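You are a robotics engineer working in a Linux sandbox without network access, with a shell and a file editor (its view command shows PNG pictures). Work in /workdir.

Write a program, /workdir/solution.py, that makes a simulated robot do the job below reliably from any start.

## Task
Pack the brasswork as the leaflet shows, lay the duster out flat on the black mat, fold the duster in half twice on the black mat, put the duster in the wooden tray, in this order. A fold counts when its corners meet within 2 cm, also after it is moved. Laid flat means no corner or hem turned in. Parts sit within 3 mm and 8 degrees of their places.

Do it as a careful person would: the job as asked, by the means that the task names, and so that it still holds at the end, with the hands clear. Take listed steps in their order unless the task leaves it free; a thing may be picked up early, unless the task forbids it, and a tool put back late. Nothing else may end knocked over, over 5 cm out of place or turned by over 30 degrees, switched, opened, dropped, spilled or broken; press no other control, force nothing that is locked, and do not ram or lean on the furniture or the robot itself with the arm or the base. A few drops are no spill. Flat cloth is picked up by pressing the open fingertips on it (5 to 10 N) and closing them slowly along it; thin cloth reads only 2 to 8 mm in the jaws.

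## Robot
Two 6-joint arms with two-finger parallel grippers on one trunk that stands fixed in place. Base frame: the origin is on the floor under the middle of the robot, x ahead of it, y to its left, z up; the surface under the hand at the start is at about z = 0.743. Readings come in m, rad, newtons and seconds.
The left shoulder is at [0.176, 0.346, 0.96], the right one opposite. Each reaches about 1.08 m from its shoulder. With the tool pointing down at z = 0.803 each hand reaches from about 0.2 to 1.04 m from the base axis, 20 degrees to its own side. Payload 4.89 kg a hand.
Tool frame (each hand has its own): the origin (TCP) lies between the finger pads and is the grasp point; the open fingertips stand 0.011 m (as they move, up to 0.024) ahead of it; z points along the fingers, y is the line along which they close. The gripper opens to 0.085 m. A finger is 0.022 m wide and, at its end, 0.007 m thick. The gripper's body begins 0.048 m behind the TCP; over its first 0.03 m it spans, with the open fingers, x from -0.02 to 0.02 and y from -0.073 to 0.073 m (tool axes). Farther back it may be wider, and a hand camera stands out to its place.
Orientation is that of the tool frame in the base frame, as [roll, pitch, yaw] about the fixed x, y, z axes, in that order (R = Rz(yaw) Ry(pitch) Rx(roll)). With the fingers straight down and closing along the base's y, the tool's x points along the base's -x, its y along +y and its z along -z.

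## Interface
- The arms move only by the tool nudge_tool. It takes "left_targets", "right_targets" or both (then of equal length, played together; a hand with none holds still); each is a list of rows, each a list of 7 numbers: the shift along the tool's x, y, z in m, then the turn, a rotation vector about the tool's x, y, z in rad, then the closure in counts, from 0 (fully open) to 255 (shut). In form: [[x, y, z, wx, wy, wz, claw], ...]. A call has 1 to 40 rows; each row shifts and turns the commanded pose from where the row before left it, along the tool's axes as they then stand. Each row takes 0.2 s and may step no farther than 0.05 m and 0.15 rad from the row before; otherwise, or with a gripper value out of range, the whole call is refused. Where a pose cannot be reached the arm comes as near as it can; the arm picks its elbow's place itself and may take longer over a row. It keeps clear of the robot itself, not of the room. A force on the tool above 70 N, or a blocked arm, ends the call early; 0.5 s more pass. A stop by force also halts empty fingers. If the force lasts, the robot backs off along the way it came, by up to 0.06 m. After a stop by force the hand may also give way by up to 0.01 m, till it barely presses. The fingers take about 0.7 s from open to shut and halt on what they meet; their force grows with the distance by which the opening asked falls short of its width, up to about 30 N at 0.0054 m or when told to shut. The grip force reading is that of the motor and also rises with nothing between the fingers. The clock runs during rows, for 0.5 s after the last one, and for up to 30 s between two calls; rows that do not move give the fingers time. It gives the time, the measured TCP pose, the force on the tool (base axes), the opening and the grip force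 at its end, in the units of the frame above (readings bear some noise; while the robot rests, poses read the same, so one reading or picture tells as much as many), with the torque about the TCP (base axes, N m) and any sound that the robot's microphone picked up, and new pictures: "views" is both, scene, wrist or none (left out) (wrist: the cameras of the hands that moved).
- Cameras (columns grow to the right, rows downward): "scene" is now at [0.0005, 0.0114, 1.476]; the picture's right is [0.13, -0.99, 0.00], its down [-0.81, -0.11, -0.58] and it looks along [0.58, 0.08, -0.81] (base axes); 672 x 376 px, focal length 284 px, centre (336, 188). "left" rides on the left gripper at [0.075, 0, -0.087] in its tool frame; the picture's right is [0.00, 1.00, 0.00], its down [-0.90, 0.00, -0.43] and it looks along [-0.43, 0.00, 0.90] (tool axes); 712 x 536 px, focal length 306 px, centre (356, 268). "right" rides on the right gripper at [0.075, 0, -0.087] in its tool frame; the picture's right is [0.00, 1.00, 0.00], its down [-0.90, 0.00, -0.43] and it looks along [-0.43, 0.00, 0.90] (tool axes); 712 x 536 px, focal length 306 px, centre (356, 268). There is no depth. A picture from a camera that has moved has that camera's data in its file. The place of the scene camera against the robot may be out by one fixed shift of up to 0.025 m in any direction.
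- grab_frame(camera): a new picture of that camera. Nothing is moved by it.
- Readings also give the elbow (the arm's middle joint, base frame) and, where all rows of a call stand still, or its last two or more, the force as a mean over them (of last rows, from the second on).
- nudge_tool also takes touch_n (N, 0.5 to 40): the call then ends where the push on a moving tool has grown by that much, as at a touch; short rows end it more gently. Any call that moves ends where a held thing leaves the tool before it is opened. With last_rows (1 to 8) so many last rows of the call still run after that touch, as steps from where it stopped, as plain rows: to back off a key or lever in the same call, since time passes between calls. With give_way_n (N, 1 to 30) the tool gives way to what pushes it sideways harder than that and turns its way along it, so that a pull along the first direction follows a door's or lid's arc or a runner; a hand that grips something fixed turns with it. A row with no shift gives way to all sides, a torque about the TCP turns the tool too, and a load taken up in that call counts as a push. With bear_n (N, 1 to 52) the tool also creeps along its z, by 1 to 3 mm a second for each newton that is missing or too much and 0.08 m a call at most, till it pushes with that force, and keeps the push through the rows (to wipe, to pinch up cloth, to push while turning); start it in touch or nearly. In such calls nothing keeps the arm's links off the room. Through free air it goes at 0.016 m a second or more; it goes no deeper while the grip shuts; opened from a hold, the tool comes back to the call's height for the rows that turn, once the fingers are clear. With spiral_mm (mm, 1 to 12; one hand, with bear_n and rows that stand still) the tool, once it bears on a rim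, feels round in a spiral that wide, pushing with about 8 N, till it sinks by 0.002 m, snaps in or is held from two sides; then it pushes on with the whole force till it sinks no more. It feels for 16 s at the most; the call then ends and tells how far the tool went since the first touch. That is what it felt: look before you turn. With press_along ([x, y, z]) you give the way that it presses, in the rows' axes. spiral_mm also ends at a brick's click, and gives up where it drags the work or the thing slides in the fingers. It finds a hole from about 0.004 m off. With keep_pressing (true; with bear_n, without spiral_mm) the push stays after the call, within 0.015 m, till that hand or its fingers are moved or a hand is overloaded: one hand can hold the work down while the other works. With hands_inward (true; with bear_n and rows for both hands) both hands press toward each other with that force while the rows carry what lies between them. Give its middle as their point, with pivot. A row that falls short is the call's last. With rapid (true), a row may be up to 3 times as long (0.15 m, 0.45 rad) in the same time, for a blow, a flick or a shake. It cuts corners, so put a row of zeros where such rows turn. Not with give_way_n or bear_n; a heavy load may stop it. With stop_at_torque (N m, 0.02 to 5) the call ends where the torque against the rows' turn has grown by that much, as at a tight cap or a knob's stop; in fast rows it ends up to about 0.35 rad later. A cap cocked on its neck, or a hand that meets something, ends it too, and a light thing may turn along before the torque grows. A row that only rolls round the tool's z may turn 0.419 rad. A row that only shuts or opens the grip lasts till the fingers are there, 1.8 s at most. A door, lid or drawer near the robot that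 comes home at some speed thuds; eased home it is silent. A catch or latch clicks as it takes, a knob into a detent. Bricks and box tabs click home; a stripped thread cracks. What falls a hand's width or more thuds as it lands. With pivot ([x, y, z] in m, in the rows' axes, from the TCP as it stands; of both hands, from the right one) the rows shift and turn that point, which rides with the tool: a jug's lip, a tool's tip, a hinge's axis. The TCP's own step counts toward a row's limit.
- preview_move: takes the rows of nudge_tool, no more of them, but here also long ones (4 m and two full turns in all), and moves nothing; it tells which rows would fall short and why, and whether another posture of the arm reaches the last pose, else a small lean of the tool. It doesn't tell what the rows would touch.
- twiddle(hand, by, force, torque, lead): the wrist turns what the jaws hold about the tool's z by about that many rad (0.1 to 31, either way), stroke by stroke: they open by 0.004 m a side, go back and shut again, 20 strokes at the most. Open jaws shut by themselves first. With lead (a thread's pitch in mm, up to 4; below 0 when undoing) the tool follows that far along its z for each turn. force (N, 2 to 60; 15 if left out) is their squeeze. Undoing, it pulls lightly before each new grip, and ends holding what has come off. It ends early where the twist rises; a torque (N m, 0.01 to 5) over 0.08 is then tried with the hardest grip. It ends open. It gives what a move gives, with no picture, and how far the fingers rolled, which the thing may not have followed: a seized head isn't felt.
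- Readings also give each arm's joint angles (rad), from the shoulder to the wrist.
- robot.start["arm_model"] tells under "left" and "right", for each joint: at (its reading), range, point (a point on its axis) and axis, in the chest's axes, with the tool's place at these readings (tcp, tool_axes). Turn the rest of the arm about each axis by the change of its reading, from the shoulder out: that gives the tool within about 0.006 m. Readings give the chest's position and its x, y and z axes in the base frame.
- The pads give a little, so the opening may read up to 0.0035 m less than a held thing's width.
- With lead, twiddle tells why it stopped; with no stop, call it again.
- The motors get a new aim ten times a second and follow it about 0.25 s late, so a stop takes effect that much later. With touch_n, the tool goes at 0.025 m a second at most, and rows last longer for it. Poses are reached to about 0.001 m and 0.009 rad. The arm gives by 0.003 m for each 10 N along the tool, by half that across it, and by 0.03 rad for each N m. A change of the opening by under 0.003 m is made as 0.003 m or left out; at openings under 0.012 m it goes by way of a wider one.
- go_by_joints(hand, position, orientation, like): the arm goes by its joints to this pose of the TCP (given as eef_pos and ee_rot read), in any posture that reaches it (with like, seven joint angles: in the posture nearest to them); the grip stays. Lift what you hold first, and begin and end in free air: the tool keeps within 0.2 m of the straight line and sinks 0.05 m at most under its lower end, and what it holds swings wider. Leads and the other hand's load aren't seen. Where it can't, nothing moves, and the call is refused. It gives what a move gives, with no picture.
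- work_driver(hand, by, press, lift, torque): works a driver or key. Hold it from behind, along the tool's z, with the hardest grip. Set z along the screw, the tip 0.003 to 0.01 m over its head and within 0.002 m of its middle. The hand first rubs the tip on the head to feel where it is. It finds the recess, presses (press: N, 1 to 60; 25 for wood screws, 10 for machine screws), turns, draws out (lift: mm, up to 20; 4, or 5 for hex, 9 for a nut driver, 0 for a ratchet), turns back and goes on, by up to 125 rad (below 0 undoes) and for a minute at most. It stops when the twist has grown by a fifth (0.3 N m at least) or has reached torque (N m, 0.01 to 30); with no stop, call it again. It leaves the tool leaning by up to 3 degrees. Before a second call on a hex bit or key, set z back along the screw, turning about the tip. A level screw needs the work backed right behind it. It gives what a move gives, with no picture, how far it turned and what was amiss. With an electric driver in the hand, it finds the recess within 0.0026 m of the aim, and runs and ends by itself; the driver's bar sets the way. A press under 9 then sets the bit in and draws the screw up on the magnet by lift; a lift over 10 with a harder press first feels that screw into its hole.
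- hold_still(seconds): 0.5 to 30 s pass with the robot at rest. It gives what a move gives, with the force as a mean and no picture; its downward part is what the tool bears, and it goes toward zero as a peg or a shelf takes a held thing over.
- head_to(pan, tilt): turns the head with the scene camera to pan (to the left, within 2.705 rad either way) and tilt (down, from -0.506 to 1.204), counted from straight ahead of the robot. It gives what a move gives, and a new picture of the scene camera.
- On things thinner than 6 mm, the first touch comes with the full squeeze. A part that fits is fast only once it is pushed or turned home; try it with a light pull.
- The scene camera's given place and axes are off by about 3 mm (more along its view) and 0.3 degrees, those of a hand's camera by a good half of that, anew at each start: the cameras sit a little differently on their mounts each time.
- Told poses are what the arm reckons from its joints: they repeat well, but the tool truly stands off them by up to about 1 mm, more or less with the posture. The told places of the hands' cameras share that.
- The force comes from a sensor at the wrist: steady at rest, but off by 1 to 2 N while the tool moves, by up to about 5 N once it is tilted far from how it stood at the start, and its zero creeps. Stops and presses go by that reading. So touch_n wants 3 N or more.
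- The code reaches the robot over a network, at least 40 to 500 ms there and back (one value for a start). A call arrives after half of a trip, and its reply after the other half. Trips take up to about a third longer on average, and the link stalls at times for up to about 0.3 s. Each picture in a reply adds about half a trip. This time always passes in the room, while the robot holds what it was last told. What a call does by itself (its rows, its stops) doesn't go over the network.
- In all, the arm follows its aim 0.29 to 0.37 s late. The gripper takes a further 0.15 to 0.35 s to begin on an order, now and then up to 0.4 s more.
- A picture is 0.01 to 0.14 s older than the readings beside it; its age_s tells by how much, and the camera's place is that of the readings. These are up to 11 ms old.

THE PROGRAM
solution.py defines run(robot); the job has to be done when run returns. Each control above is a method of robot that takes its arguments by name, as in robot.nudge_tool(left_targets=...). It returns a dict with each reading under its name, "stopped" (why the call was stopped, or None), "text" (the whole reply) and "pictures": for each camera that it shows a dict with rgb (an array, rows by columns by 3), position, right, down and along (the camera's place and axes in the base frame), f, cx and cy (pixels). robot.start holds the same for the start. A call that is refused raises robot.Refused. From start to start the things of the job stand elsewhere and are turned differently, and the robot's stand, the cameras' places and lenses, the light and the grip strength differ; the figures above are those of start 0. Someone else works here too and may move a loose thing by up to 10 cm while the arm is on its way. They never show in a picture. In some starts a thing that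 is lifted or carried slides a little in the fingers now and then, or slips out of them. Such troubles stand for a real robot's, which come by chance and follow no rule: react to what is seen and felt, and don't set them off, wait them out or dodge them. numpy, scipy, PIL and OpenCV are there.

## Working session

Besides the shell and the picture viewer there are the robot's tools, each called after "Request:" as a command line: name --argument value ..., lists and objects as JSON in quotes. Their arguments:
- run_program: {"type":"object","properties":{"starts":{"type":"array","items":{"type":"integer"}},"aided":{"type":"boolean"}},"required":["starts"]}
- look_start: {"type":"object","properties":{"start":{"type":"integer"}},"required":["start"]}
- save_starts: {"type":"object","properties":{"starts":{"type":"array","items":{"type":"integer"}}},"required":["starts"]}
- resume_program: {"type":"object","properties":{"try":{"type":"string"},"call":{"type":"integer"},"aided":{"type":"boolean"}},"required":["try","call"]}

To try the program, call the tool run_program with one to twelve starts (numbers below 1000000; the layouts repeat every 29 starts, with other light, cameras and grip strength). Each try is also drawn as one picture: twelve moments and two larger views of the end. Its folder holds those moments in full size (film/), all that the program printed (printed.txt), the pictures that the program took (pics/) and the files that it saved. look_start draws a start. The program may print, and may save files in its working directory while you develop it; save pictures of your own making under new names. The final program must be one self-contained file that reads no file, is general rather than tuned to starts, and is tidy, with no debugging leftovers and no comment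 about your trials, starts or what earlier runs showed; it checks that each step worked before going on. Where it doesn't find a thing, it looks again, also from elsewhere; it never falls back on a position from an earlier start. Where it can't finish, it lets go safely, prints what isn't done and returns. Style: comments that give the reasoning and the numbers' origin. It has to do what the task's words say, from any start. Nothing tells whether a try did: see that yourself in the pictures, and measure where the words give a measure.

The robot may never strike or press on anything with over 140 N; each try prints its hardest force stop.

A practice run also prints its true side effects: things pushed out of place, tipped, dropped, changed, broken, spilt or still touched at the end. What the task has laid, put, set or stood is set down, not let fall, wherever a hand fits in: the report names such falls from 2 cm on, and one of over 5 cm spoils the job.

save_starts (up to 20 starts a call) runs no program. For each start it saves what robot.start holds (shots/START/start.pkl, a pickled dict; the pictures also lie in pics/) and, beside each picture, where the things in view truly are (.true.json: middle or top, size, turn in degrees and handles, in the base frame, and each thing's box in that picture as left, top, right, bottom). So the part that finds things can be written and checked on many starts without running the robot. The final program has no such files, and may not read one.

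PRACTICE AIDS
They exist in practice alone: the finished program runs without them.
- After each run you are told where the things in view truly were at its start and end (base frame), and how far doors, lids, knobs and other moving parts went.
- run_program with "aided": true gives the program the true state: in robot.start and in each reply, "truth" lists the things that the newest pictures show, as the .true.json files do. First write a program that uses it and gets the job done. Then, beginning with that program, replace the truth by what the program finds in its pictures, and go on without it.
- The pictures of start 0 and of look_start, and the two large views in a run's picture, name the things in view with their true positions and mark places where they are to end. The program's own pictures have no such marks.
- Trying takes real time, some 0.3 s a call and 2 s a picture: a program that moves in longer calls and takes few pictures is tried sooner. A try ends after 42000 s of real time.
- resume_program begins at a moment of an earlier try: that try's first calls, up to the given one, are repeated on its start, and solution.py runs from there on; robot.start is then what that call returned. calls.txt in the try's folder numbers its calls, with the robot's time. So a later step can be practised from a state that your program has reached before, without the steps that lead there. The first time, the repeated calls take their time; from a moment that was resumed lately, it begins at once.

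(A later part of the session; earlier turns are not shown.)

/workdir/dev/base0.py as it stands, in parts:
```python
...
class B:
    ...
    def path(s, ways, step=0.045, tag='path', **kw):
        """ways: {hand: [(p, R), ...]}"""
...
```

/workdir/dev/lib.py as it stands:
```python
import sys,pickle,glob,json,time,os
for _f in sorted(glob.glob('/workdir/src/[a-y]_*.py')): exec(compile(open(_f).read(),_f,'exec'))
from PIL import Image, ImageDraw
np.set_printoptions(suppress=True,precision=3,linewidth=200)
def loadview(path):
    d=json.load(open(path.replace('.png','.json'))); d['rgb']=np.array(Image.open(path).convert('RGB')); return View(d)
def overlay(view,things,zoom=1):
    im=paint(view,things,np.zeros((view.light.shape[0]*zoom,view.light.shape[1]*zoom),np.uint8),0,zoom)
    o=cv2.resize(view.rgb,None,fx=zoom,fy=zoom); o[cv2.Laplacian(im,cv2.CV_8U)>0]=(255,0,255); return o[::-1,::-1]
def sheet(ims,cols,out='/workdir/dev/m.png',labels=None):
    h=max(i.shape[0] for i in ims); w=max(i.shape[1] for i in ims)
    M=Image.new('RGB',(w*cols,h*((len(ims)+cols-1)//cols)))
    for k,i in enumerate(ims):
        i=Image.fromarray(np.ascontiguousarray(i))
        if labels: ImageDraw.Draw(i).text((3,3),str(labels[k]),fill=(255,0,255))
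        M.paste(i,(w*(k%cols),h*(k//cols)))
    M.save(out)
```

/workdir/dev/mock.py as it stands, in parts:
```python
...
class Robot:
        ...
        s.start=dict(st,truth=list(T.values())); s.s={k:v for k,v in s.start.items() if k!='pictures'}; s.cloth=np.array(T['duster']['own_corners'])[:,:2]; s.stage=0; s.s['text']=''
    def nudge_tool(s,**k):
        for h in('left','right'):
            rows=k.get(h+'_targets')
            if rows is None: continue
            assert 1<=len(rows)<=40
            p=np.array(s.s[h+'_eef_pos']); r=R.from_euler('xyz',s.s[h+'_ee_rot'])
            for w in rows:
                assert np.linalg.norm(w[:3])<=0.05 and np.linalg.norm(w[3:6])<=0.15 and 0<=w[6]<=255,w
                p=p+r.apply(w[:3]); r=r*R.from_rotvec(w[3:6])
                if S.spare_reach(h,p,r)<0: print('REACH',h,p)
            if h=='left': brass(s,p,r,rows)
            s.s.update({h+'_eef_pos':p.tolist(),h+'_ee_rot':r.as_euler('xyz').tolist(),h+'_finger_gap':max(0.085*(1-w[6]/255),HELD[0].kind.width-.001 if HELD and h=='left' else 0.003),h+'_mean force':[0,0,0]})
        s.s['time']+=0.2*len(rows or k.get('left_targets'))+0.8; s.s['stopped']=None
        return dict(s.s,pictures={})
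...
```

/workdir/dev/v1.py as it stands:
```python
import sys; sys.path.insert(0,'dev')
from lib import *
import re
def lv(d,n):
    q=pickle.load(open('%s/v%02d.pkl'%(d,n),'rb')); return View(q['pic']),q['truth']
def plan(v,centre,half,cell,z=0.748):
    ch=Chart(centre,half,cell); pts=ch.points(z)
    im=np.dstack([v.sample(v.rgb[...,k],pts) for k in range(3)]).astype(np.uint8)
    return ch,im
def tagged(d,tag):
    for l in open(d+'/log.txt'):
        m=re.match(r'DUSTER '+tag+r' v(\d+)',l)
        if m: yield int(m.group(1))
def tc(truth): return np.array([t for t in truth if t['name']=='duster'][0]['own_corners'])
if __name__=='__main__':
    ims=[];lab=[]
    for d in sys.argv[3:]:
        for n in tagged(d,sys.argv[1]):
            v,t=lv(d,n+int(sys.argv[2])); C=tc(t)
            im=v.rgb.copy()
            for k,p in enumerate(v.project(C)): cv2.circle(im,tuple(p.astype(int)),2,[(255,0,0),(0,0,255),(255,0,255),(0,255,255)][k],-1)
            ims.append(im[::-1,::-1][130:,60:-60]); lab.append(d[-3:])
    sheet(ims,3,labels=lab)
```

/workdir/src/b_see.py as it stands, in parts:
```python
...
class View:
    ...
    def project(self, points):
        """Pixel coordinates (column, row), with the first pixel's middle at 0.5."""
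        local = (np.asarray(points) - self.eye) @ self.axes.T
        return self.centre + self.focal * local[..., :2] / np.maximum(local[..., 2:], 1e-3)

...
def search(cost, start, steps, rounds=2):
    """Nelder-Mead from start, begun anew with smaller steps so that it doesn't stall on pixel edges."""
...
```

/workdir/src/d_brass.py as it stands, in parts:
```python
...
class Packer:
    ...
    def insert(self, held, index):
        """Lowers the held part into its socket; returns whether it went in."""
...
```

```bash
cd /workdir; for n in 167 145; do echo == $n; sed -n '/^FOLD1/,/^FOLD2/p' runs/026_start$n/log.txt | grep -v "grab_frame\|preview" | sed -e "s/'press_along': \[[^]]*\]//" -e 's/nudge_tool//' | cut -c1-215; done
```

```text
== 167
FOLD1
  #325   L[20] [0.5347 0.4989 1.0025] F[0.4, 0.0, 0.2] gap 0.0848 t=724.1
  #326   R[10] [ 0.4495 -0.122   0.7704] F[-1.0, 0.3, -0.1] gap 0.0524 t=727.2
  #327  {'bear_n': 12, } R[7] [ 0.4491 -0.1223  0.7668] F[-2.5, -2.6, 11.4] gap 0.0536 t=729.6
  #328  {'bear_n': 12, } R[3] [ 0.4489 -0.1219  0.7671] F[0.0, -2.0, 11.0] gap 0.0532 t=731.3
  #329  {'bear_n': 12, } R[3] [ 0.4492 -0.1218  0.7665] F[-0.4, -1.1, 9.9] gap 0.0532 t=732.9
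  #330  {'bear_n': 12, } R[3] [ 0.449  -0.1209  0.7661] F[-0.6, -2.1, 12.3] gap 0.0532 t=734.5
  #331  {'bear_n': 12, } R[3] [ 0.449  -0.1206  0.766 ] F[2.3, -0.7, 11.2] gap 0.0532 t=736.2
  #332  {'bear_n': 12, } R[4] [ 0.4474 -0.1124  0.7684] F[-2.1, 2.0, 14.7] gap 0.0352 t=738.7
  #333  {'bear_n': 12, } R[4] [ 0.4473 -0.104   0.7698] F[-1.9, 0.9, 11.2] gap 0.0168 t=740.5
  #334   R[1] [ 0.4471 -0.1042  0.77  ] F[-1.1, -0.1, 8.0] gap 0.0164 t=741.8
  #335   R[8] [ 0.4457 -0.0993  0.7716] F[-2.4, -0.4, 1.5] gap 0.0044 t=745.4
  #336   R[2] [ 0.4466 -0.099   0.7705] F[-28.0, -7.0, 56.1] gap 0.0044 t=746.9
TAKE True 
DUSTER note r shut v12 [395,240,744] [407,-118,754] [400,-117,766] [394,242,748] top 0.766 open 0.48 MISS 03:5 12:14
  #338   L[18] [ 0.548  -0.1358  0.7693] F[0.1, -0.7, 0.8] gap 0.0520 t=752.1
  #339  {'bear_n': 12, } L[7] [ 0.55   -0.1371  0.7667] F[-5.0, -1.3, 11.0] gap 0.0528 t=754.5
  #340  {'bear_n': 12, } L[3] [ 0.5501 -0.1359  0.7667] F[-7.3, -1.7, 12.8] gap 0.0528 t=756.2
  #341  {'bear_n': 12, } L[3] [ 0.5508 -0.1345  0.7665] F[-6.3, -0.2, 13.6] gap 0.0524 t=757.8
  #342  {'bear_n': 12, } L[4] [ 0.5525 -0.1278  0.7689] F[-2.9, -3.9, 13.1] gap 0.0352 t=759.7
  #343  {'bear_n': 12, } L[4] [ 0.5525 -0.1178  0.7701] F[0.4, -2.5, 12.0] gap 0.0164 t=762.2
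  #344   L[1] [ 0.5522 -0.1176  0.7701] F[0.3, -2.9, 11.7] gap 0.0160 t=763.4
  #345   L[8] [ 0.551  -0.1133  0.7707] F[-0.7, -5.5, 9.5] gap 0.0044 t=766.9
  #346   L[2] [ 0.551  -0.1131  0.7707] F[-2.0, -4.9, 9.9] gap 0.0040 t=768.3
TAKE True 
DUSTER note l shut v13 [395,240,744] [406,-118,756] [399,-116,766] [395,240,748] top 0.771 open 0.47 MISS 03:4 12:12
DUSTER taken v15 [395,240,744] [406,-118,755] [400,-117,765] [395,240,748] top 0.771 open 0.47 MISS 03:4 12:12
  #350   L[7] [ 0.5525 -0.0364  0.8515] F[-1.9, -0.7, 0.9] gap 0.0028 R[7] [ 0.4474 -0.0241  0.851 ] F[-0.5, 0.9, -0.8] gap 0.0044 t=772.6
DUSTER note r lifted v16 [395,240,744] [406,-38,832] [399,-38,837] [395,240,748] top 0.851 open 0.37 MISS 03:4 12:9 01:292 23:292 max 293
  #353   L[9] [0.5543 0.0745 0.8857] F[-4.2, -0.7, 1.3] gap 0.0028 R[9] [0.4459 0.0893 0.8853] F[2.4, 0.2, -0.9] gap 0.0044 t=776.7
DUSTER note r over v18 [395,240,744] [403,75,866] [396,75,871] [395,240,748] top 0.886 open 0.26 MISS 03:4 12:9 01:205 23:206 max 208
  #355   L[10] [0.5561 0.1889 0.7833] F[-7.4, 0.0, 2.3] gap 0.0028 R[10] [0.4438 0.2019 0.7827] F[6.0, -1.0, -0.7] gap 0.0044 t=780.4
DUSTER carried v20 [395,240,744] [399,196,754] [391,198,763] [395,241,746] top 0.783 open 0.23 MISS 03:2 12:12 01:45 23:46 max 46
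  #358   L[6] [0.56   0.2056 0.7828] F[-0.2, -0.6, 1.0] gap 0.0348 R[6] [0.441  0.221  0.7828] F[-1.1, -0.3, 0.1] gap 0.0356 t=783.9
  #359   L[7] [0.5572 0.2488 0.7809] F[0.2, -0.7, 0.8] gap 0.0348 R[7] [0.4439 0.2632 0.7819] F[-1.4, 0.5, -0.6] gap 0.0356 t=786.4
  #360  {'bear_n': 7} L[7] [0.5553 0.2492 0.7743] F[0.2, -0.7, 2.3] gap 0.0348 R[7] [0.4475 0.2643 0.772 ] F[-2.1, -0.3, 7.0] gap 0.0356 t=788.9
  #361   L[3] [0.5553 0.2492 0.8336] F[-0.4, -0.5, 0.7] gap 0.0348 R[3] [0.4475 0.2642 0.8291] F[-1.1, 0.8, -0.5] gap 0.0356 t=790.5
FOLD True 
  #363   L[18] [0.3974 0.2393 0.809 ] F[0.4, 0.4, -0.2] gap 0.0852 R[18] [ 0.5328 -0.3412  1.0011] F[-0.7, 0.8, 0.1] gap 0.0356 t=796.5
DUSTER close mat v21 [395,240,744] [408,272,756] [394,269,744] [395,241,746] top 0.782 open 0.28 MISS 03:2 12:19 01:37 23:28 max 37
  #366   L[12] [0.4635 0.1426 0.9511] F[-0.2, 0.5, -0.8] gap 0.0852 R[12] [ 0.5356 -0.3417  1.0001] F[-0.9, 0.6, 0.1] gap 0.0356 t=801.0
SEE v22 [393,269] [387,71] [599,82] [587,281] area 0.278 yaw 0.04
DUSTER  [395,240,744] [408,272,756] [394,269,744] [395,241,746] top 0.782 open 0.28 MISS 03:2 12:19 01:37 23:28 max 37
FOLD2
== 145
FOLD1
  #557   L[20] [0.5001 0.4977 0.9994] F[1.3, 0.8, 0.7] gap 0.0850 t=1059.2
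  #558   R[10] [ 0.385  -0.1187  0.7697] F[-0.5, -0.2, -1.3] gap 0.0523 t=1062.0
  #559  {'bear_n': 12, } R[7] [ 0.3843 -0.1191  0.7669] F[0.6, -3.1, 11.3] gap 0.0530 t=1064.2
  #560  {'bear_n': 12, } R[3] [ 0.384  -0.1178  0.7668] F[2.3, -1.9, 11.0] gap 0.0526 t=1065.5
  #561  {'bear_n': 12, } R[3] [ 0.3841 -0.1174  0.7663] F[3.4, -2.4, 11.2] gap 0.0530 t=1066.9
  #562  {'bear_n': 12, } R[3] [ 0.3843 -0.1175  0.7663] F[3.6, -0.6, 10.6] gap 0.0526 t=1068.3
  #563  {'bear_n': 12, } R[4] [ 0.3824 -0.1095  0.7687] F[1.1, -5.6, 13.8] gap 0.0351 t=1069.8
  #564  {'bear_n': 12, } R[4] [ 0.3822 -0.101   0.7696] F[-1.1, -5.7, 12.5] gap 0.0175 t=1071.4
  #565   R[1] [ 0.382  -0.1003  0.7697] F[-0.4, -3.5, 7.2] gap 0.0172 t=1072.4
  #566   R[8] [ 0.381  -0.0944  0.7708] F[-0.1, -1.5, 0.7] gap 0.0047 t=1076.2
  #567   R[2] [ 0.381  -0.0943  0.7712] F[0.8, -0.7, 2.0] gap 0.0047 t=1077.4
TAKE True 
DUSTER note r shut v13 [341,247,744] [355,-113,751] [343,-117,757] [346,250,746] top 0.762 open 0.49 MISS 03:6 12:14
  #569   L[18] [ 0.5017 -0.1329  0.7703] F[0.8, 1.8, 1.8] gap 0.0523 t=1082.0
  #570  {'bear_n': 12, } L[7] [ 0.503  -0.1345  0.7667] F[-3.2, 1.5, 10.7] gap 0.0530 t=1084.1
  #571  {'bear_n': 12, } L[3] [ 0.503  -0.134   0.7666] F[-4.8, 0.3, 14.8] gap 0.0530 t=1085.5
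  #572  {'bear_n': 12, } L[3] [ 0.503  -0.1325  0.7668] F[-5.0, -1.0, 11.6] gap 0.0526 t=1086.9
  #573  {'bear_n': 12, } L[3] [ 0.5032 -0.1323  0.7667] F[-5.9, -0.5, 11.7] gap 0.0530 t=1088.3
  #574  {'bear_n': 12, } L[3] [ 0.5047 -0.1311  0.7666] F[-6.3, 3.0, 13.6] gap 0.0530 t=1089.7
  #575  {'bear_n': 12, } L[4] [ 0.5055 -0.1239  0.7698] F[-3.6, 2.9, 16.5] gap 0.0351 t=1091.3
  #576  {'bear_n': 12, } L[4] [ 0.5061 -0.1155  0.7711] F[1.3, 1.3, 12.9] gap 0.0160 t=1092.8
  #577   L[1] [ 0.506  -0.1158  0.7712] F[1.4, 1.2, 7.8] gap 0.0156 t=1093.8
  #578   L[8] [ 0.5055 -0.1103  0.7711] F[-1.5, -0.8, 10.4] gap 0.0027 t=1096.7
  #579   L[2] [ 0.5055 -0.1102  0.7712] F[-1.1, -0.4, 9.0] gap 0.0027 t=1097.8
TAKE True 
DUSTER note l shut v14 [342,247,744] [355,-113,752] [341,-115,759] [351,245,747] top 0.761 open 0.48 MISS 03:10 12:16
DUSTER taken v16 [342,247,744] [356,-112,751] [342,-115,759] [351,245,747] top 0.761 open 0.48 MISS 03:10 12:16
  #583   L[7] [ 0.505  -0.0348  0.8527] F[0.2, 1.3, 0.0] gap 0.0027 R[7] [ 0.3863 -0.019   0.8519] F[-0.2, -0.8, -1.7] gap 0.0047 t=1100.7
DUSTER note r lifted v17 [342,247,744] [356,-30,826] [342,-32,833] [351,245,747] top 0.842 open 0.37 MISS 03:10 12:16 01:289 23:290 max 293
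  #586   L[9] [0.5078 0.0793 0.8844] F[0.5, 1.4, 0.4] gap 0.0027 R[9] [0.3894 0.0956 0.8843] F[0.0, -0.4, -1.4] gap 0.0047 t=1103.7
DUSTER note r over v19 [342,247,744] [360,82,860] [345,81,868] [351,245,747] top 0.875 open 0.29 MISS 03:10 12:17 01:202 23:204 max 207
  #588   L[10] [0.5099 0.1952 0.7841] F[1.5, 0.8, 4.4] gap 0.0027 R[10] [0.3935 0.2111 0.7838] F[0.3, -0.8, -1.3] gap 0.0047 t=1106.7
DUSTER carried v21 [342,247,744] [363,195,762] [348,196,769] [351,245,746] top 0.779 open 0.25 MISS 03:9 12:17 01:59 23:54 max 59
  #591   L[5] [0.509  0.213  0.7813] F[1.1, 0.5, 0.0] gap 0.0347 R[5] [0.3945 0.229  0.782 ] F[-0.6, -0.2, -1.6] gap 0.0347 t=1109.0
  #592   L[7] [0.5095 0.2555 0.7814] F[0.3, 2.0, -0.6] gap 0.0347 R[7] [0.3958 0.2714 0.7822] F[-0.3, -0.4, -1.7] gap 0.0347 t=1111.2
  #593  {'bear_n': 7} L[7] [0.507  0.2565 0.7727] F[2.1, 1.0, 6.2] gap 0.0347 R[7] [0.3993 0.2732 0.7714] F[-4.0, -2.1, 5.6] gap 0.0351 t=1113.4
  #594   L[2] [0.5062 0.2566 0.8294] F[1.0, 0.9, 0.1] gap 0.0347 R[2] [0.4003 0.2731 0.8279] F[0.0, -0.4, -1.8] gap 0.0347 t=1114.5
FOLD True 
  #596   L[19] [0.3497 0.2417 0.809 ] F[1.3, 0.1, 0.3] gap 0.0850 R[19] [ 0.5001 -0.3418  1.0007] F[0.1, 0.0, -0.8] gap 0.0347 t=1120.3
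DUSTER close mat v22 [342,247,744] [361,249,755] [344,253,747] [351,245,746] top 0.778 open 0.26 MISS 03:9 12:19 01:22 23:11 max 22
  #599   L[11] [0.4106 0.1474 0.9513] F[1.1, 0.8, 0.5] gap 0.0850 R[11] [ 0.501  -0.3429  1.0009] F[0.1, -0.1, -0.7] gap 0.0347 t=1123.6
SEE v23 [344,254] [333,61] [541,66] [529,231] area 0.255 yaw -0.02
DUSTER  [342,247,744] [361,249,755] [344,253,747] [351,245,746] top 0.778 open 0.26 MISS 03:9 12:19 01:22 23:11 max 22
FOLD2
```

```bash
cd /workdir; cat > dev/v2.py <<'EOF'
import sys; sys.path.insert(0,'dev')
from v1 import *
ims=[];lab=[]
for d in sys.argv[2:]:
    for n in tagged(d,sys.argv[1]):
        v,t=lv(d,n); C=tc(t)
        im=v.rgb.copy()
        for k,p in enumerate(v.project(C)): cv2.circle(im,tuple(p.astype(int)),2,[(255,0,0),(0,0,255),(255,0,255),(0,255,255)][k],-1)
        ims.append(im[::-1,::-1][90:490,130:-130]); lab.append(d[-3:])
sheet(ims,4,labels=lab)
EOF
python dev/v2.py 'close mat' runs/026_start{145,148,150,154,156,160,164,165,167,171,173} runs/025_start121
```

```text
(no output)
```

View /workdir/dev/m.png

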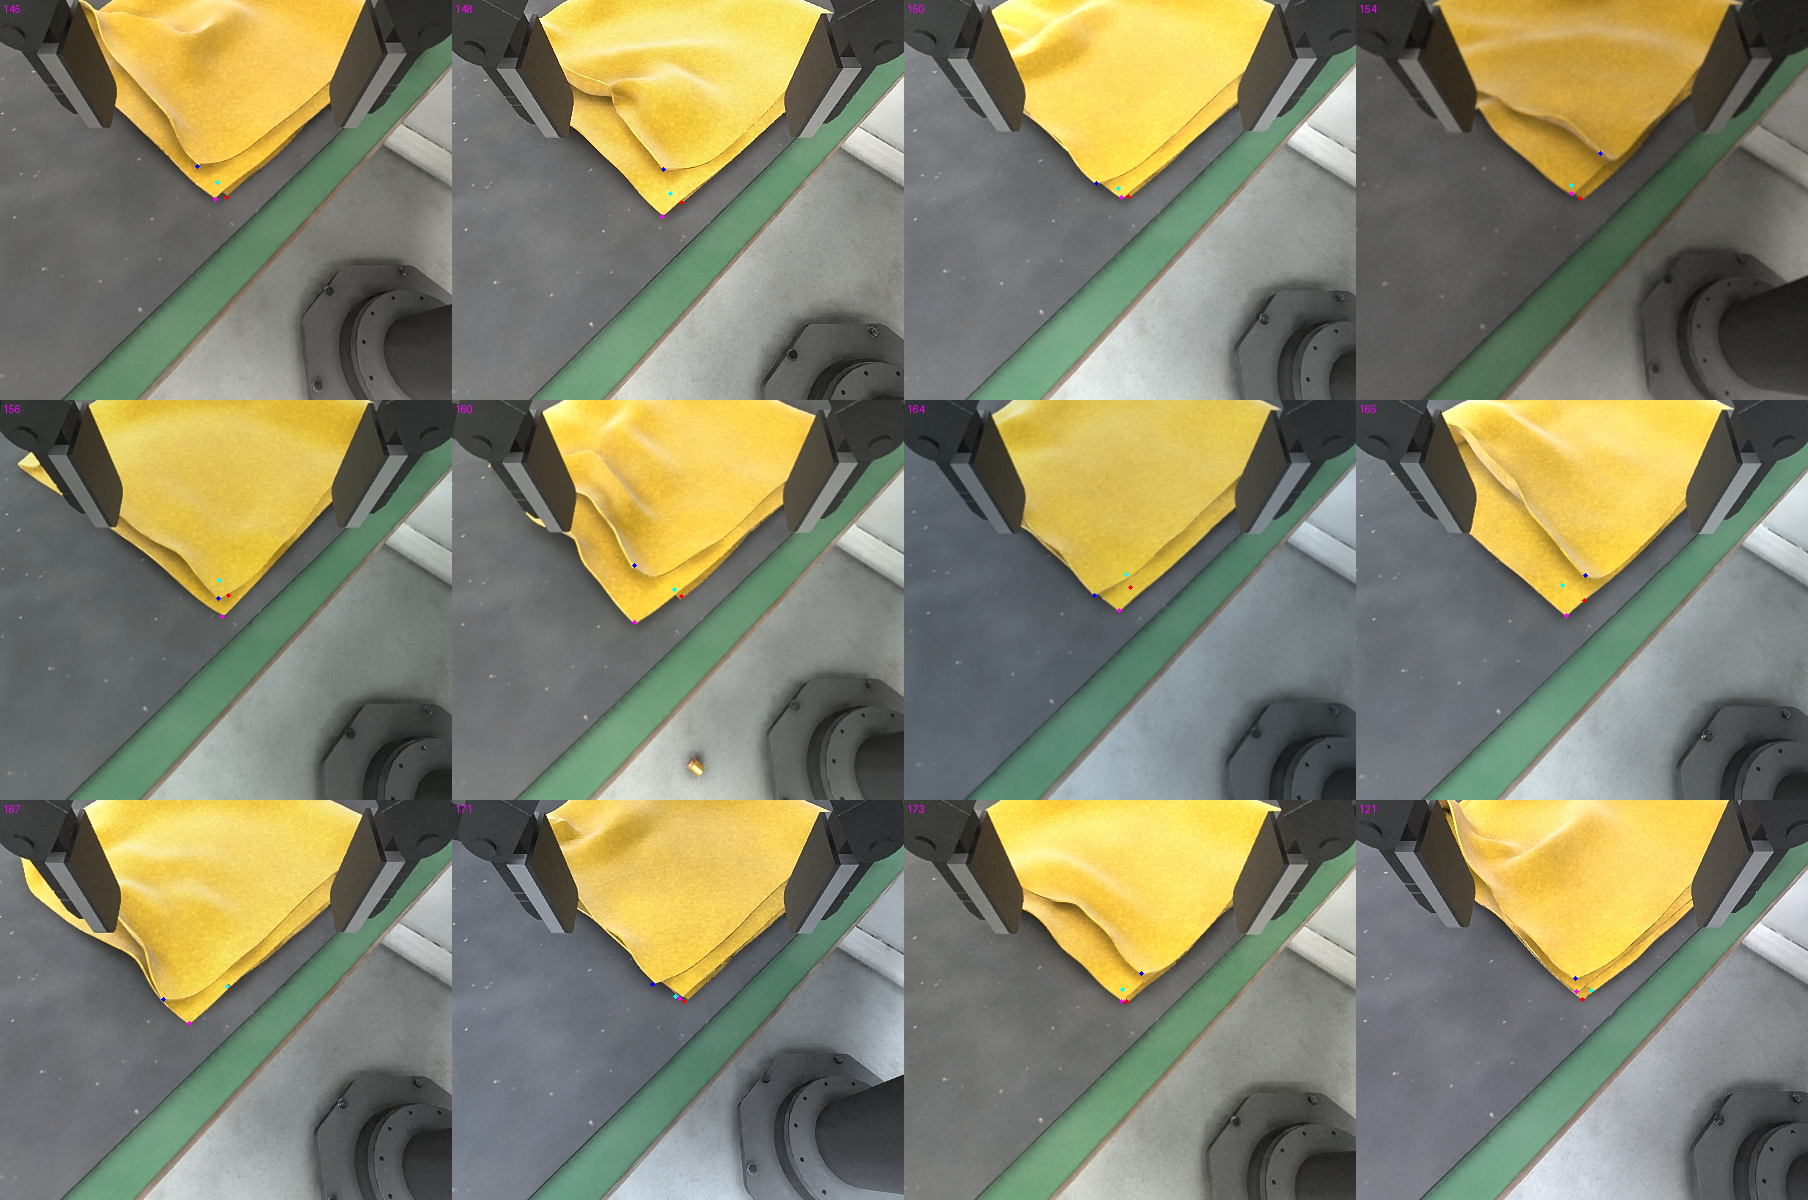

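```bash
cd /workdir; for d in runs/024_* runs/025_*; do python dev/steps.py FOLD1 $d 2>/dev/null | tr '\n' ' ' | python -c "
import sys,re
s=sys.stdin.read(); w=s.split()
print(' '.join(w[:7]), '|', ' '.join(re.sub(r'(\(.*?\)\(.*?\))\(.*?\)',r'\1',x) for x in w if re.match('carried|ropened|runrolled|rironed|close',x) and not re.search(r'-3\d\d',x)))"; done | cut -c1-260
```

```text
start108 layout 21 V 1 S 0 | 
start110 layout 23 V 3 S 2 | carried(11,-67,17)(3,-57,22) ropened(4,-18,17)(5,-2,13) runrolled(4,-11,10)(3,0,3) rironed(6,-10,8)(5,1,3) close(4,-11,8)(4,1,3)
start111 layout 24 V 0 S 0 | carried(13,-64,15)(5,-58,20) ropened(7,-17,17)(4,-1,7) runrolled(-3,-10,11)(-1,2,2) rironed(-4,-10,11)(0,2,1) close(-4,-11,12)(0,3,2)
start113 layout 26 V 2 S 2 | carried(25,-49,32)(18,-51,45) ropened(12,-32,32)(7,8,21) runrolled(6,-6,13)(5,15,5) rironed(7,-6,15)(6,16,0) close(6,-5,14)(6,16,2)
start78 layout 20 V 0 S 2 | carried(14,-67,14)(4,-61,19) ropened(7,-14,13)(5,-2,13) runrolled(7,-13,10)(4,0,4) rironed(8,-12,10)(6,2,3) close(7,-12,9)(6,2,2)
start87 layout 0 V 0 S 0 | carried(17,-48,22)(3,-47,23) ropened(22,-37,37)(6,-34,37) runrolled(13,-12,19)(-2,-4,10) rironed(11,-13,19)(0,-2,7) close(11,-13,20)(0,-2,8)
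start88 layout 1 V 1 S 1 | carried(19,-49,29)(15,-62,20) ropened(7,-23,11)(2,-2,15) runrolled(6,-23,10)(2,2,5) rironed(7,-23,10)(2,2,2) close(4,-23,9)(0,1,6)
start89 layout 2 V 2 S 2 | 
start90 layout 3 V 3 S 0 | carried(10,-62,25)(8,-59,28) ropened(14,-8,19)(5,2,9) runrolled(13,6,10)(3,2,3) rironed(17,8,6)(3,3,3) close(14,6,9)(3,3,3)
start93 layout 6 V 2 S 0 | carried(21,-48,27)(15,-49,32) ropened(15,-27,24)(9,7,5) runrolled(14,-17,14)(9,7,0) rironed(15,-15,14)(9,8,0) close(14,-15,14)(9,8,0)
start94 layout 7 V 3 S 1 | carried(11,-68,18)(-2,-63,27) ropened(2,-18,16)(-6,-6,13) runrolled(-4,-2,8)(-13,-2,2) rironed(-1,1,7)(-12,-2,4) close(-2,-2,9)(-13,-2,2)
start96 layout 9 V 1 S 0 | carried(18,-64,24)(13,-69,26) ropened(12,-20,25)(3,2,19) runrolled(13,2,9)(1,7,8) rironed(16,5,4)(1,7,0) close(12,-3,10)(1,7,7)
start116 layout 0 V 0 S 0 | 
start117 layout 1 V 1 S 0 | carried(113,-176,18)(7,-64,19) ropened(114,-175,16)(5,-14,16) runrolled(115,-171,14)(3,-12,7) rironed(115,-171,14)(3,-12,7) close(115,-171,14)(3,-12,7)
start118 layout 2 V 2 S 0 | 
start120 layout 4 V 0 S 1 | carried(37,-72,19)(17,-53,41) ropened(36,-72,22)(2,9,23) runrolled(15,0,22)(2,18,0) rironed(18,-3,27)(0,16,5) close(10,4,5)(0,17,0)
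start121 layout 5 V 1 S 1 | carried(14,-64,22)(6,-60,27) ropened(13,-15,15)(5,-1,8) runrolled(10,8,4)(4,0,3) rironed(14,10,6)(5,0,4) close(8,-3,8)(4,0,3)
start124 layout 8 V 2 S 1 | carried(20,-51,26)(7,-44,36) ropened(17,-32,27)(7,0,9) runrolled(13,-17,16)(5,1,3) rironed(12,-17,16)(5,1,2) close(12,-17,16)(5,1,2)
start126 layout 10 V 0 S 2 | carried(22,-52,28)(17,-54,46) ropened(12,-36,30)(3,6,9) runrolled(8,-6,16)(3,7,4) rironed(10,-4,18)(4,8,2) close(7,-4,15)(3,8,4)
start127 layout 11 V 1 S 2 | carried(6,-62,24)(2,-55,24) ropened(0,-14,13)(4,-2,12) runrolled(-7,-3,7)(-3,3,4) rironed(-3,1,7)(-3,3,6) close(-4,0,7)(-3,3,5)
start128 layout 12 V 2 S 2 | carried(21,-55,24)(7,-56,36) ropened(17,-23,17)(9,0,10) runrolled(10,-17,15)(3,2,2) rironed(11,-17,17)(4,3,3) close(11,-16,15)(3,3,3)
start129 layout 13 V 0 S 3 | carried(15,-61,19)(2,-53,22) ropened(11,-13,15)(7,2,11) runrolled(7,-8,12)(6,4,3) rironed(7,-9,11)(6,3,4) close(7,-9,12)(7,4,3)
start130 layout 14 V 1 S 3 | carried(11,-61,19)(7,-59,24) ropened(7,-12,14)(3,-2,10) runrolled(6,-10,11)(2,-1,4) rironed(7,-10,12)(3,-1,3) close(6,-10,11)(3,-1,3)
start137 layout 21 V 2 S 3 | carried(33,-66,33)(11,-38,46) ropened(16,-23,22)(12,5,5) runrolled(14,-22,20)(10,5,4) rironed(14,-22,20)(11,4,6) close(13,-22,18)(10,4,4)
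```

```bash
cd /workdir; cat dev/trim.py; grep -l "TRIM\|DRAG" runs/*/log.txt | tr '\n' ' '; cat dev/e6.py dev/e7.py | head -60
```

```text
import sys,re,numpy as np
g=lambda l:np.array([eval(x) for x in re.findall(r'\[[-\d,]+\]',l)])
f=lambda v:'('+','.join('%d'%x for x in v)+')'
for D in sys.argv[1:]:
    L=open(D+'/log.txt').read().split('\n'); out=[]; last=None; head=''
    for l in L:
        if l.startswith('layout'): head=l
        if l.startswith('DUSTER close'):
            tag=l.split()[2]; C=g(l)
            s=f(C[2]-C[1]) if tag=='c2' else f(C[3]-C[0]) if tag=='c3' else ''.join(f(C[k]-C[0]) for k in (1,2,3))
            out.append(('\n   '+tag+' ' if tag!=last and tag!='c3' else ' | c3 ' if tag!=last else ' > ')+s); last=tag
        if l.startswith(('TAKE F','FOLD F','STOW F')) or 'Trouble' in l or 'limit' in l: out.append(' !'+(l[:10] if 'limit' not in l else re.search(r'#\d+',l).group(0)+re.search(r'at \d+ N',l).group(0)))
    print(D[9:],head,''.join(out))
runs/023_start70/log.txt runs/023_start71/log.txt runs/023_start72/log.txt runs/023_start73/log.txt runs/023_start74/log.txt runs/023_start75/log.txt runs/023_start76/log.txt runs/023_start77/log.txt runs/023_start78/log.txt runs/023_start80/log.txt runs/023_start81/log.txt @logged
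def run(robot):
    arms = Arms(robot)
    print(arms.can({LEFT: [(np.array([0.5,0.4,0.9]), down())]}))
    print(arms.can({LEFT: [(np.array([1.3,0.4,0.9]), down())], RIGHT: [(np.array([0.5,-0.3,0.9]), down())]}))
    for p in (0,0.1,0.2,0.3,-0.1,-0.2,-0.3):
        for yaw in (0, 1.57):
            print(p, yaw, arms.can({LEFT: [(np.array([0.318,0.478,0.9]), down(yaw,p)), (np.array([0.318,0.478,0.785]), down(yaw,p))]}))

def setup(robot):
    arms = Arms(robot); arms.save = True
    d = Duster(arms)
    arms.look(LEFT)
    d.mat = Thing(MAT, at(true('black mat')[0]['top'], BENCH_Z), spin(0))
    return arms, d

@logged
def run(robot):
    arms, d = setup(robot)
    o = Outline(arms.look(LEFT)); corners()
    for hand, along, V in TRIALS:
        P.update(V)
        a, b, t = o.corners[[NEAR_RIGHT, FAR_RIGHT, NEAR_LEFT] if hand == RIGHT else [NEAR_LEFT, FAR_LEFT, NEAR_RIGHT]]
        inward = unit(t - a); tab = P['tab'][1]
        hold = Hold(hand, o.edge(a + along * unit(b - a), -inward) + tab * inward, inward, 0.0)
        arms.withdraw({h: d.parked(h) for h in (LEFT, RIGHT) if h != hand and arms.position(h)[2] < 0.95 or h != hand and hand == RIGHT and abs(arms.position(h)[1]) < 0.3} or {hand: (arms.position(hand), None)}, CLEAR_Z)
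        print('TRIAL', hand, along, V)
        ok = d.take(hold, 2, tab)
        arms.look(hand)
        arms.move({hand: [hold.pose(at(hold.pin + 0.01 * inward, MAT_Z + 0.015), 0.0, -0.2), hold.pose(at(hold.pin + 0.04 * inward, MAT_Z + 0.035), 0.0, -0.2)]}, step=0.015)
        v = arms.look(hand); corners('lifted')
        deep, aside = np.meshgrid(np.arange(0, 0.06, 0.002), np.arange(-0.03, 0.03, 0.002))
        pts = hold.pin + (deep[..., None] - tab) * inward + aside[..., None] * unit(b - a)
        y = v.sample(v.yellow, np.dstack([pts, np.full(deep.shape, CLOTH_Z)])).sum(0) > 3
        print('RESULT', hand, along, V, ok, 'gap', arms.gap(hand), 'bare to', 2 * int(np.argmax(np.r_[y, True])))
        arms.move({hand: [hold.pose(at(hold.pin + 0.01 * inward, MAT_Z + 0.02), 0.0, -0.1), hold.pose(at(hold.pin, MAT_Z + 0.008), 0.0, 0.0)]}, step=0.015)
        arms.claw[hand] = closure(0.04)
        arms.move({hand: [hold.pose(at(hold.pin, MAT_Z + 0.008), 0.04, 0.0)]}, step=0.006, rest=1)
        arms.go(hand, at(arms.position(hand), OVER_Z)); arms.look(hand); corners('back')
    print('DONE')
A, B = dict(eased=0.013, extra=0.0), dict(eased=0.026, extra=0.001)
TRIALS = [(RIGHT, 0.045, B), (RIGHT, 0.045, B), (RIGHT, 0.1, B), (LEFT, 0.05, B), (LEFT, 0.05, A), (LEFT, 0.1, B)]
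```

```bash
cd /workdir; python dev/trim.py runs/023_* | cut -c1-250; grep -h "^DRAG\|^TRIM" runs/023_start72/log.txt | head; sed -n '/^FOLD1/,$p' runs/023_start72/log.txt | grep -A12 -m1 "^SLIDE" | sed -e "s/'press_along': \[[^]]*\]//" | cut -c1-200
```

```text
start70 layout 12 V 0 
   c2 (-4,3,1) | c3 (5,-6,10) > (3,-5,9)
   c1 (13,-12,15)(25,24,0)(-1,-12,4) > (12,2,12)(25,25,0)(-1,-12,4)
   tray (2,-29,11)(18,3,2)(-5,-29,2) > (3,-21,12)(18,3,2)(-7,-29,3) > (4,-17,11)(19,4,2)(-7,-29,2)
start71 layout 13 V 1 
   c2 (-6,3,1) > (-5,2,1) > (-4,2,1) | c3 (3,-4,8)
   c1 (16,-13,17)(12,12,2)(1,-10,2) > (5,-6,11)(10,13,6)(1,-10,2)
   tray (-1,-31,13)(9,-5,10)(-1,-25,2) > (-5,-31,13)(9,-6,10)(-2,-25,2) > (-58,-41,50)(11,5,26)(-1,-6,9)
start72 layout 14 V 2 
   c2 (-4,2,1) | c3 (3,-5,2)
   c1 (9,2,10)(5,8,2)(4,-5,2)
   tray (6,-34,9)(4,-17,3)(4,-15,2) > (2,-19,10)(3,-5,18)(3,-3,18) > (1,-5,13)(2,-1,26)(2,1,25)
start73 layout 15 V 0 
   c2 (-1,2,2) | c3 (5,-3,2) > (2,-4,3)
   c1 (-8,2,6)(-9,5,2)(5,-4,2)
   tray (-1,-10,6)(1,3,3)(7,-2,2) > (-2,-10,8)(1,4,3)(8,-2,2) > (-2,-10,8)(2,4,3)(8,-2,2)
start74 layout 16 V 1 
   c2 (-3,1,1) | c3 (7,-7,2) > (3,-6,2)
   c1 (6,-10,5)(6,4,7)(5,-6,2) > (2,-3,6)(5,11,5)(4,-1,2) > (2,1,7)(6,15,3)(4,-1,2)
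   tray (5,-8,8)(7,10,7)(6,0,2) > (4,-9,8)(8,9,7)(6,-1,2) > (3,-7,7)(7,0,17)(6,0,2)
start75 layout 17 V 2 
   c2 (-4,2,1) | c3 (4,-8,5) > (3,-6,4)
   c1 (8,-11,10)(9,7,2)(1,-12,2) > (3,-7,11)(9,11,3)(1,-12,2)
   tray (3,-30,11)(4,-3,5)(2,-16,2) > (3,-20,25)(5,0,4)(2,-9,5) > (7,-15,39)(7,3,13)(8,1,19)
start76 layout 18 V 0 
   c2 (0,2,2) | c3 (3,-8,2) > (1,-5,2)
   c1 (9,-14,19)(9,11,0)(4,-7,2) > (3,-1,19)(6,22,0)(4,-6,2) > (3,5,18)(7,25,0)(4,-5,2)
   tray (0,-28,16)(2,-6,2)(-2,-37,2) > (-2,-28,16)(2,-6,3)(-3,-37,2) > (-33,-56,0)(-5,0,1)(-4,-32,2)
start77 layout 19 V 1 
   c2 (-3,2,1) | c3 (0,-5,2)
   c1 (17,-3,7)(10,14,0)(-3,-16,1) > (1,-4,7)(5,14,0)(-4,-17,1)
   tray (-11,-41,5)(-6,-14,-1)(-4,-18,-4) > (-10,-9,-10)(-6,0,-2)(-4,-1,-14) > (-7,-4,-7)(-4,-2,1)(-4,-1,-14)
start78 layout 20 V 2  !#145at 102 N
   c2 (5,1,2) > (2,2,2) | c3 (262,-184,0) > (124,-15,56) > (-5,89,150) !TAKE False !FOLD False !TAKE False !FOLD False !TAKE False !FOLD False
start79 layout 21 V 0  !    raise  !<run_path>
start80 layout 22 V 1 
   c2 (-12,4,1) > (-7,1,3) > (-7,2,3) | c3 (4,0,2) > (2,-2,2)
   c1 (10,-5,14)(3,5,2)(4,-3,2) > (-4,-13,13)(1,6,2)(3,-3,2) > (2,0,13)(6,16,0)(6,2,2)
   tray (5,-21,14)(8,-1,3)(5,-12,2) > (3,-21,14)(8,-2,3)(4,-13,2) > (3,-17,14)(9,0,3)(4,-10,2)
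start81 layout 23 V 2 
   c2 (-1,2,2) | c3 (4,-10,11) > (4,-6,13) > (2,-6,12)
   c1 (-5,-4,11)(-5,15,2)(1,-12,2)
   tray (-13,-17,10)(-8,12,7)(-3,-16,2) > (-15,-17,11)(-9,1,18)(-4,-17,1) > (-12,-8,12)(-6,0,22)(-1,-10,2)
TRIM c2 0 [4, 0]
TRIM c3 0 [-3, 2]
TRIM c1 0 [-6, -1]
TRIM tray 0 [-4, 25]
TRIM tray 1 [-1, 17]
TRIM tray 2 [0, 5]
SLIDE {'r': ([0.399, -0.285], [0.395, -0.259])} (5,) {'force': 6, 'step': 0.005}
  #134 preview_move  PREVIEW every row is in reach
  #135 nudge_tool  L[5] [0.5001 0.4996 0.9998] F[0.0, -0.3, 0.5] gap 0.0853 t=232.8
  #136 preview_move  PREVIEW every row is in reach
  #137 nudge_tool  R[5] [ 0.3985 -0.2842  0.7863] F[0.4, -1.5, -1.0] gap 0.0120 t=234.6
  #138 nudge_tool  R[4] [ 0.3986 -0.2845  0.7782] F[-0.4, -1.8, -0.5] gap 0.0120 t=236.1
  #139 nudge_tool {'bear_n': 6, } R[3] [ 0.3991 -0.2843  0.7743] F[-0.6, -2.2, 5.0] gap 0.0120 t=237.4
  #140 nudge_tool {'bear_n': 6, } R[6] [ 0.3944 -0.2592  0.7743] F[0.2, -4.5, 7.1] gap 0.0120 t=239.3
  #141 nudge_tool  R[2] [ 0.3939 -0.2593  0.8378] F[0.5, -1.7, -1.8] gap 0.0120 t=240.4
SLID True {'r': [-0.29, 0.32, 0.9]}
  #142 preview_move  PREVIEW every row is in reach
  #143 nudge_tool  L[7] [0.4999 0.5    0.9999] F[-0.2, 0.0, 0.0] gap 0.0853 R[7] [ 0.365  -0.2219  0.8083] F[1.1, -1.0, 0.2] gap 0.0848 t=243.8
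  #144 grab_frame {'camera': 'right'}
```

```bash
cd /workdir; cat > dev/ins.py <<'EOF'
import sys,re,numpy as np
for D in sys.argv[1:]:
    L=open(D+'/log.txt').read().split('\n')
    for i,l in enumerate(L):
        if l.startswith('INSERT'):
            j=max(k for k in range(i) if L[k].startswith('TAKE'))
            seg=[x for x in L[j+1:i] if ' L[' in x]
            if not any('touch_n' in x for x in seg): continue
            ap=[x for x in L[:j] if x.startswith('APPROACH')][-1]
            kind=re.search('lamp|valve|cup|whistle',ap).group(0)
            if kind not in KINDS if 'KINDS' in dir() else False: continue
            p=[np.array(re.search(r'L\[\d+\] \[(.*?)\]',x).group(1).split(),float)*1000 for x in seg]
            k=[n for n,x in enumerate(seg) if 'touch_n' in x][0]
            e=re.search(r'err mm \[(.*?)\]',ap); pit=re.search(r'pitch (\S+)',ap).group(1)
            sp=any('spiral' in x for x in seg)
            if kind=='lamp' or sp: print(D[-3:],kind,'p',pit,'err',e and ','.join(e.group(1).split()),'rel over/low/stop', ' '.join('(%.1f,%.1f,%.1f)'%tuple(q-p[k-1]) for q in [p[k-2],p[k]]+([p[-1]] if sp else [])), 'F',re.search(r'F(\[.*?\])',seg[k]).group(1).replace(' ',''),'SPIRAL' if sp else '')
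EOF
python dev/ins.py runs/026_* | cut -c1-170; grep -h "^CALIB" runs/026_*/log.txt | cut -c1-200
```

```text
145 lamp p 0.00 err 0.4,-0.1,0. rel over/low/stop (-0.2,-1.0,38.5) (0.1,0.1,-27.5) F [0.6,0.3,0.5] 
145 lamp p 0.00 err 0.1,0.3,0. rel over/low/stop (1.1,0.9,48.8) (0.2,0.4,-28.2) F [0.7,0.3,1.6] 
148 lamp p 0.00 err -0.4,0.6,0. rel over/low/stop (-0.1,1.2,27.2) (0.4,0.9,-28.2) F [0.5,-0.3,0.6] 
148 lamp p 0.00 err 1.3,0.8,0. rel over/low/stop (0.3,0.0,-1.5) (0.2,0.5,-11.5) (1.8,0.0,-27.8) F [0.3,-0.2,0.4] SPIRAL
150 lamp p 0.30 err 0.9,0.7,0. rel over/low/stop (0.0,-0.1,-1.3) (0.5,0.4,-11.6) (-3.6,-3.7,-20.0) F [0.5,-0.5,-0.4] SPIRAL
150 lamp p 0.00 err 0.1,-1.1,0. rel over/low/stop (2.1,-0.1,26.1) (-0.3,0.0,-1.3) (1.8,-4.7,-5.9) F [0.8,-0.2,-1.0] SPIRAL
150 lamp p 0.00 err 0.4,-1.,0. rel over/low/stop (0.1,0.3,-2.9) (0.0,0.2,-8.6) (0.0,0.3,-24.8) F [0.8,-0.5,1.7] SPIRAL
154 lamp p 0.00 err -0.8,-0.4,0. rel over/low/stop (0.1,-0.4,-1.8) (0.1,-1.0,-28.1) F [0.0,-0.8,1.9] 
154 lamp p 0.00 err -0.2,-0.2,0. rel over/low/stop (0.0,0.1,-3.0) (0.0,1.1,-28.2) F [0.3,-0.2,0.4] 
156 lamp p 0.00 err 0.1,0.2,0. rel over/low/stop (0.0,0.0,-2.7) (0.2,-0.1,-28.1) F [0.0,0.2,1.4] 
156 lamp p 0.00 err 0.8,-0.,0. rel over/low/stop (0.1,-1.2,-2.2) (-1.2,-0.1,-12.3) (0.3,0.0,-28.3) F [0.7,0.0,0.2] SPIRAL
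160 lamp p 0.00 err -0.8,1.2,0. rel over/low/stop (1.2,-1.0,48.9) (0.1,-0.8,-11.8) (0.7,-1.4,-28.1) F [0.8,0.1,0.6] SPIRAL
160 lamp p 0.30 err -1.7,0.4,0. rel over/low/stop (1.4,0.1,8.8) (0.7,-0.9,-12.1) (3.0,0.0,-28.3) F [0.7,1.2,0.9] SPIRAL
164 lamp p 0.00 err -0.6,-0.2,0. rel over/low/stop (0.8,-0.2,-2.4) (0.4,-0.9,-23.1) F [0.4,1.2,0.3] 
164 lamp p 0.00 err 0.6,-0.4,0. rel over/low/stop (-0.1,0.8,-3.9) (0.8,1.1,-28.8) F [-0.2,0.9,-0.2] 
165 lamp p 0.00 err -0.2,1.1,0. rel over/low/stop (-2.7,0.2,-2.1) (-1.1,-1.2,-12.2) (-0.1,-1.6,-28.0) F [0.5,0.3,-0.8] SPIRAL
165 lamp p 0.00 err 1.1,0.5,0. rel over/low/stop (-0.7,-0.1,73.2) (-0.1,-0.2,-12.1) (0.0,-1.0,-28.2) F [0.7,0.5,0.3] SPIRAL
167 lamp p 0.00 err -0.6,1.1,0. rel over/low/stop (0.0,0.1,-2.0) (0.2,0.2,-12.2) (0.2,0.5,-28.0) F [0.3,0.8,0.7] SPIRAL
167 lamp p 0.00 err -0.2,0.3,0. rel over/low/stop (1.2,0.3,27.1) (0.1,0.5,-12.2) (2.5,1.9,-28.2) F [0.3,0.4,1.3] SPIRAL
167 cup p 0.00 err 0.5,-0.2,0. rel over/low/stop (0.8,0.4,30.4) (0.1,-0.1,-12.3) (3.4,3.8,-18.7) F [0.3,0.7,-0.2] SPIRAL
171 lamp p 0.00 err 1.2,1.2,0. rel over/low/stop (-0.1,-0.1,3.6) (0.1,0.1,-12.5) (2.6,5.6,-29.0) F [0.1,0.1,-0.7] SPIRAL
171 lamp p 0.00 err 0.6,0.6,0. rel over/low/stop (-0.8,-1.3,-1.2) (0.2,0.1,-28.0) F [-0.2,0.3,1.1] 
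173 lamp p 0.00 err -0.3,0.2,0. rel over/low/stop (-0.1,-1.1,47.4) (0.4,-0.5,-10.6) (-5.2,2.1,-26.9) F [-0.9,0.4,-0.3] SPIRAL
173 lamp p 0.00 err -0.5,0.3,0. rel over/low/stop (-0.3,-0.4,-2.4) (0.3,-0.4,-24.3) F [-0.5,0.3,0.9] 
CALIBRATE None (array([ 0.0006, -0.0012,  0.002 ]), 'carrying block [0.5704 0.4941 0.74  ] yaw 0.001 m 0.00 (err mm [ 0.4 -0.9  0. ] tilt 0 yaw -90.0)')
CALIBRATE None (array([-0.002 ,  0.0005, -0.0009]), 'carrying block [0.6698 0.3953 0.74  ] yaw -0.001 m 0.00 (err mm [-0.2  0.3  0. ] tilt 0 yaw -90.0)')
CALIBRATE None (array([-0.0005,  0.0005,  0.0012]), 'carrying block [0.6698 0.4952 0.74  ] yaw 0.002 m 0.00 (err mm [-0.2  0.2  0. ] tilt 0 yaw -90.0)')
CALIBRATE None (array([-0.0014,  0.    ,  0.0002]), 'carrying block [0.5201 0.495  0.74  ] yaw 0.000 m 0.00 (err mm [ 0.1 -0.   0. ] tilt 0 yaw -90.0)')
CALIBRATE None (array([ 0.0023,  0.0004, -0.0005]), 'carrying block [0.6697 0.4449 0.74  ] yaw 0.001 m 0.00 (err mm [-0.3 -0.1  0. ] tilt 0 yaw -90.0)')
CALIBRATE None (array([ 0.0014,  0.0008, -0.002 ]), 'carrying block [0.619  0.4958 0.74  ] yaw -0.001 m 0.00 (err mm [-1.   0.8  0. ] tilt 0 yaw -90.0)')
CALIBRATE None (array([ 0.0002,  0.0002, -0.0015]), 'carrying block [0.6695 0.4447 0.74  ] yaw -0.000 m 0.00 (err mm [-0.5 -0.3  0. ] tilt 0 yaw -90.0)')
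CALIBRATE None (array([ 0.    , -0.0004, -0.0014]), 'carrying block [0.6695 0.4453 0.74  ] yaw -0.001 m 0.00 (err mm [-0.5  0.3  0. ] tilt 0 yaw -90.0)')
CALIBRATE None (array([ 0.0003,  0.0001, -0.0008]), 'carrying block [0.6199 0.4951 0.74  ] yaw -0.000 m 0.00 (err mm [-0.1  0.1  0. ] tilt 0 yaw -90.0)')
CALIBRATE None (array([-0.0016,  0.0009,  0.0003]), 'carrying block [0.7195 0.4943 0.74  ] yaw 0.003 m 0.00 (err mm [-0.5 -0.7  0. ] tilt 0 yaw -90.0)')
CALIBRATE None (array([-0.    ,  0.0026,  0.0026]), 'carrying block [0.5202 0.4957 0.74  ] yaw 0.003 m 0.00 (err mm [0.2 0.7 0. ] tilt 0 yaw -90.0)')
CALIBRATE None (array([ 0.0001, -0.0009, -0.0014]), 'carrying block [0.6191 0.4445 0.74  ] yaw 0.001 m 0.00 (err mm [-0.9 -0.5  0. ] tilt 0 yaw -90.0)')
```

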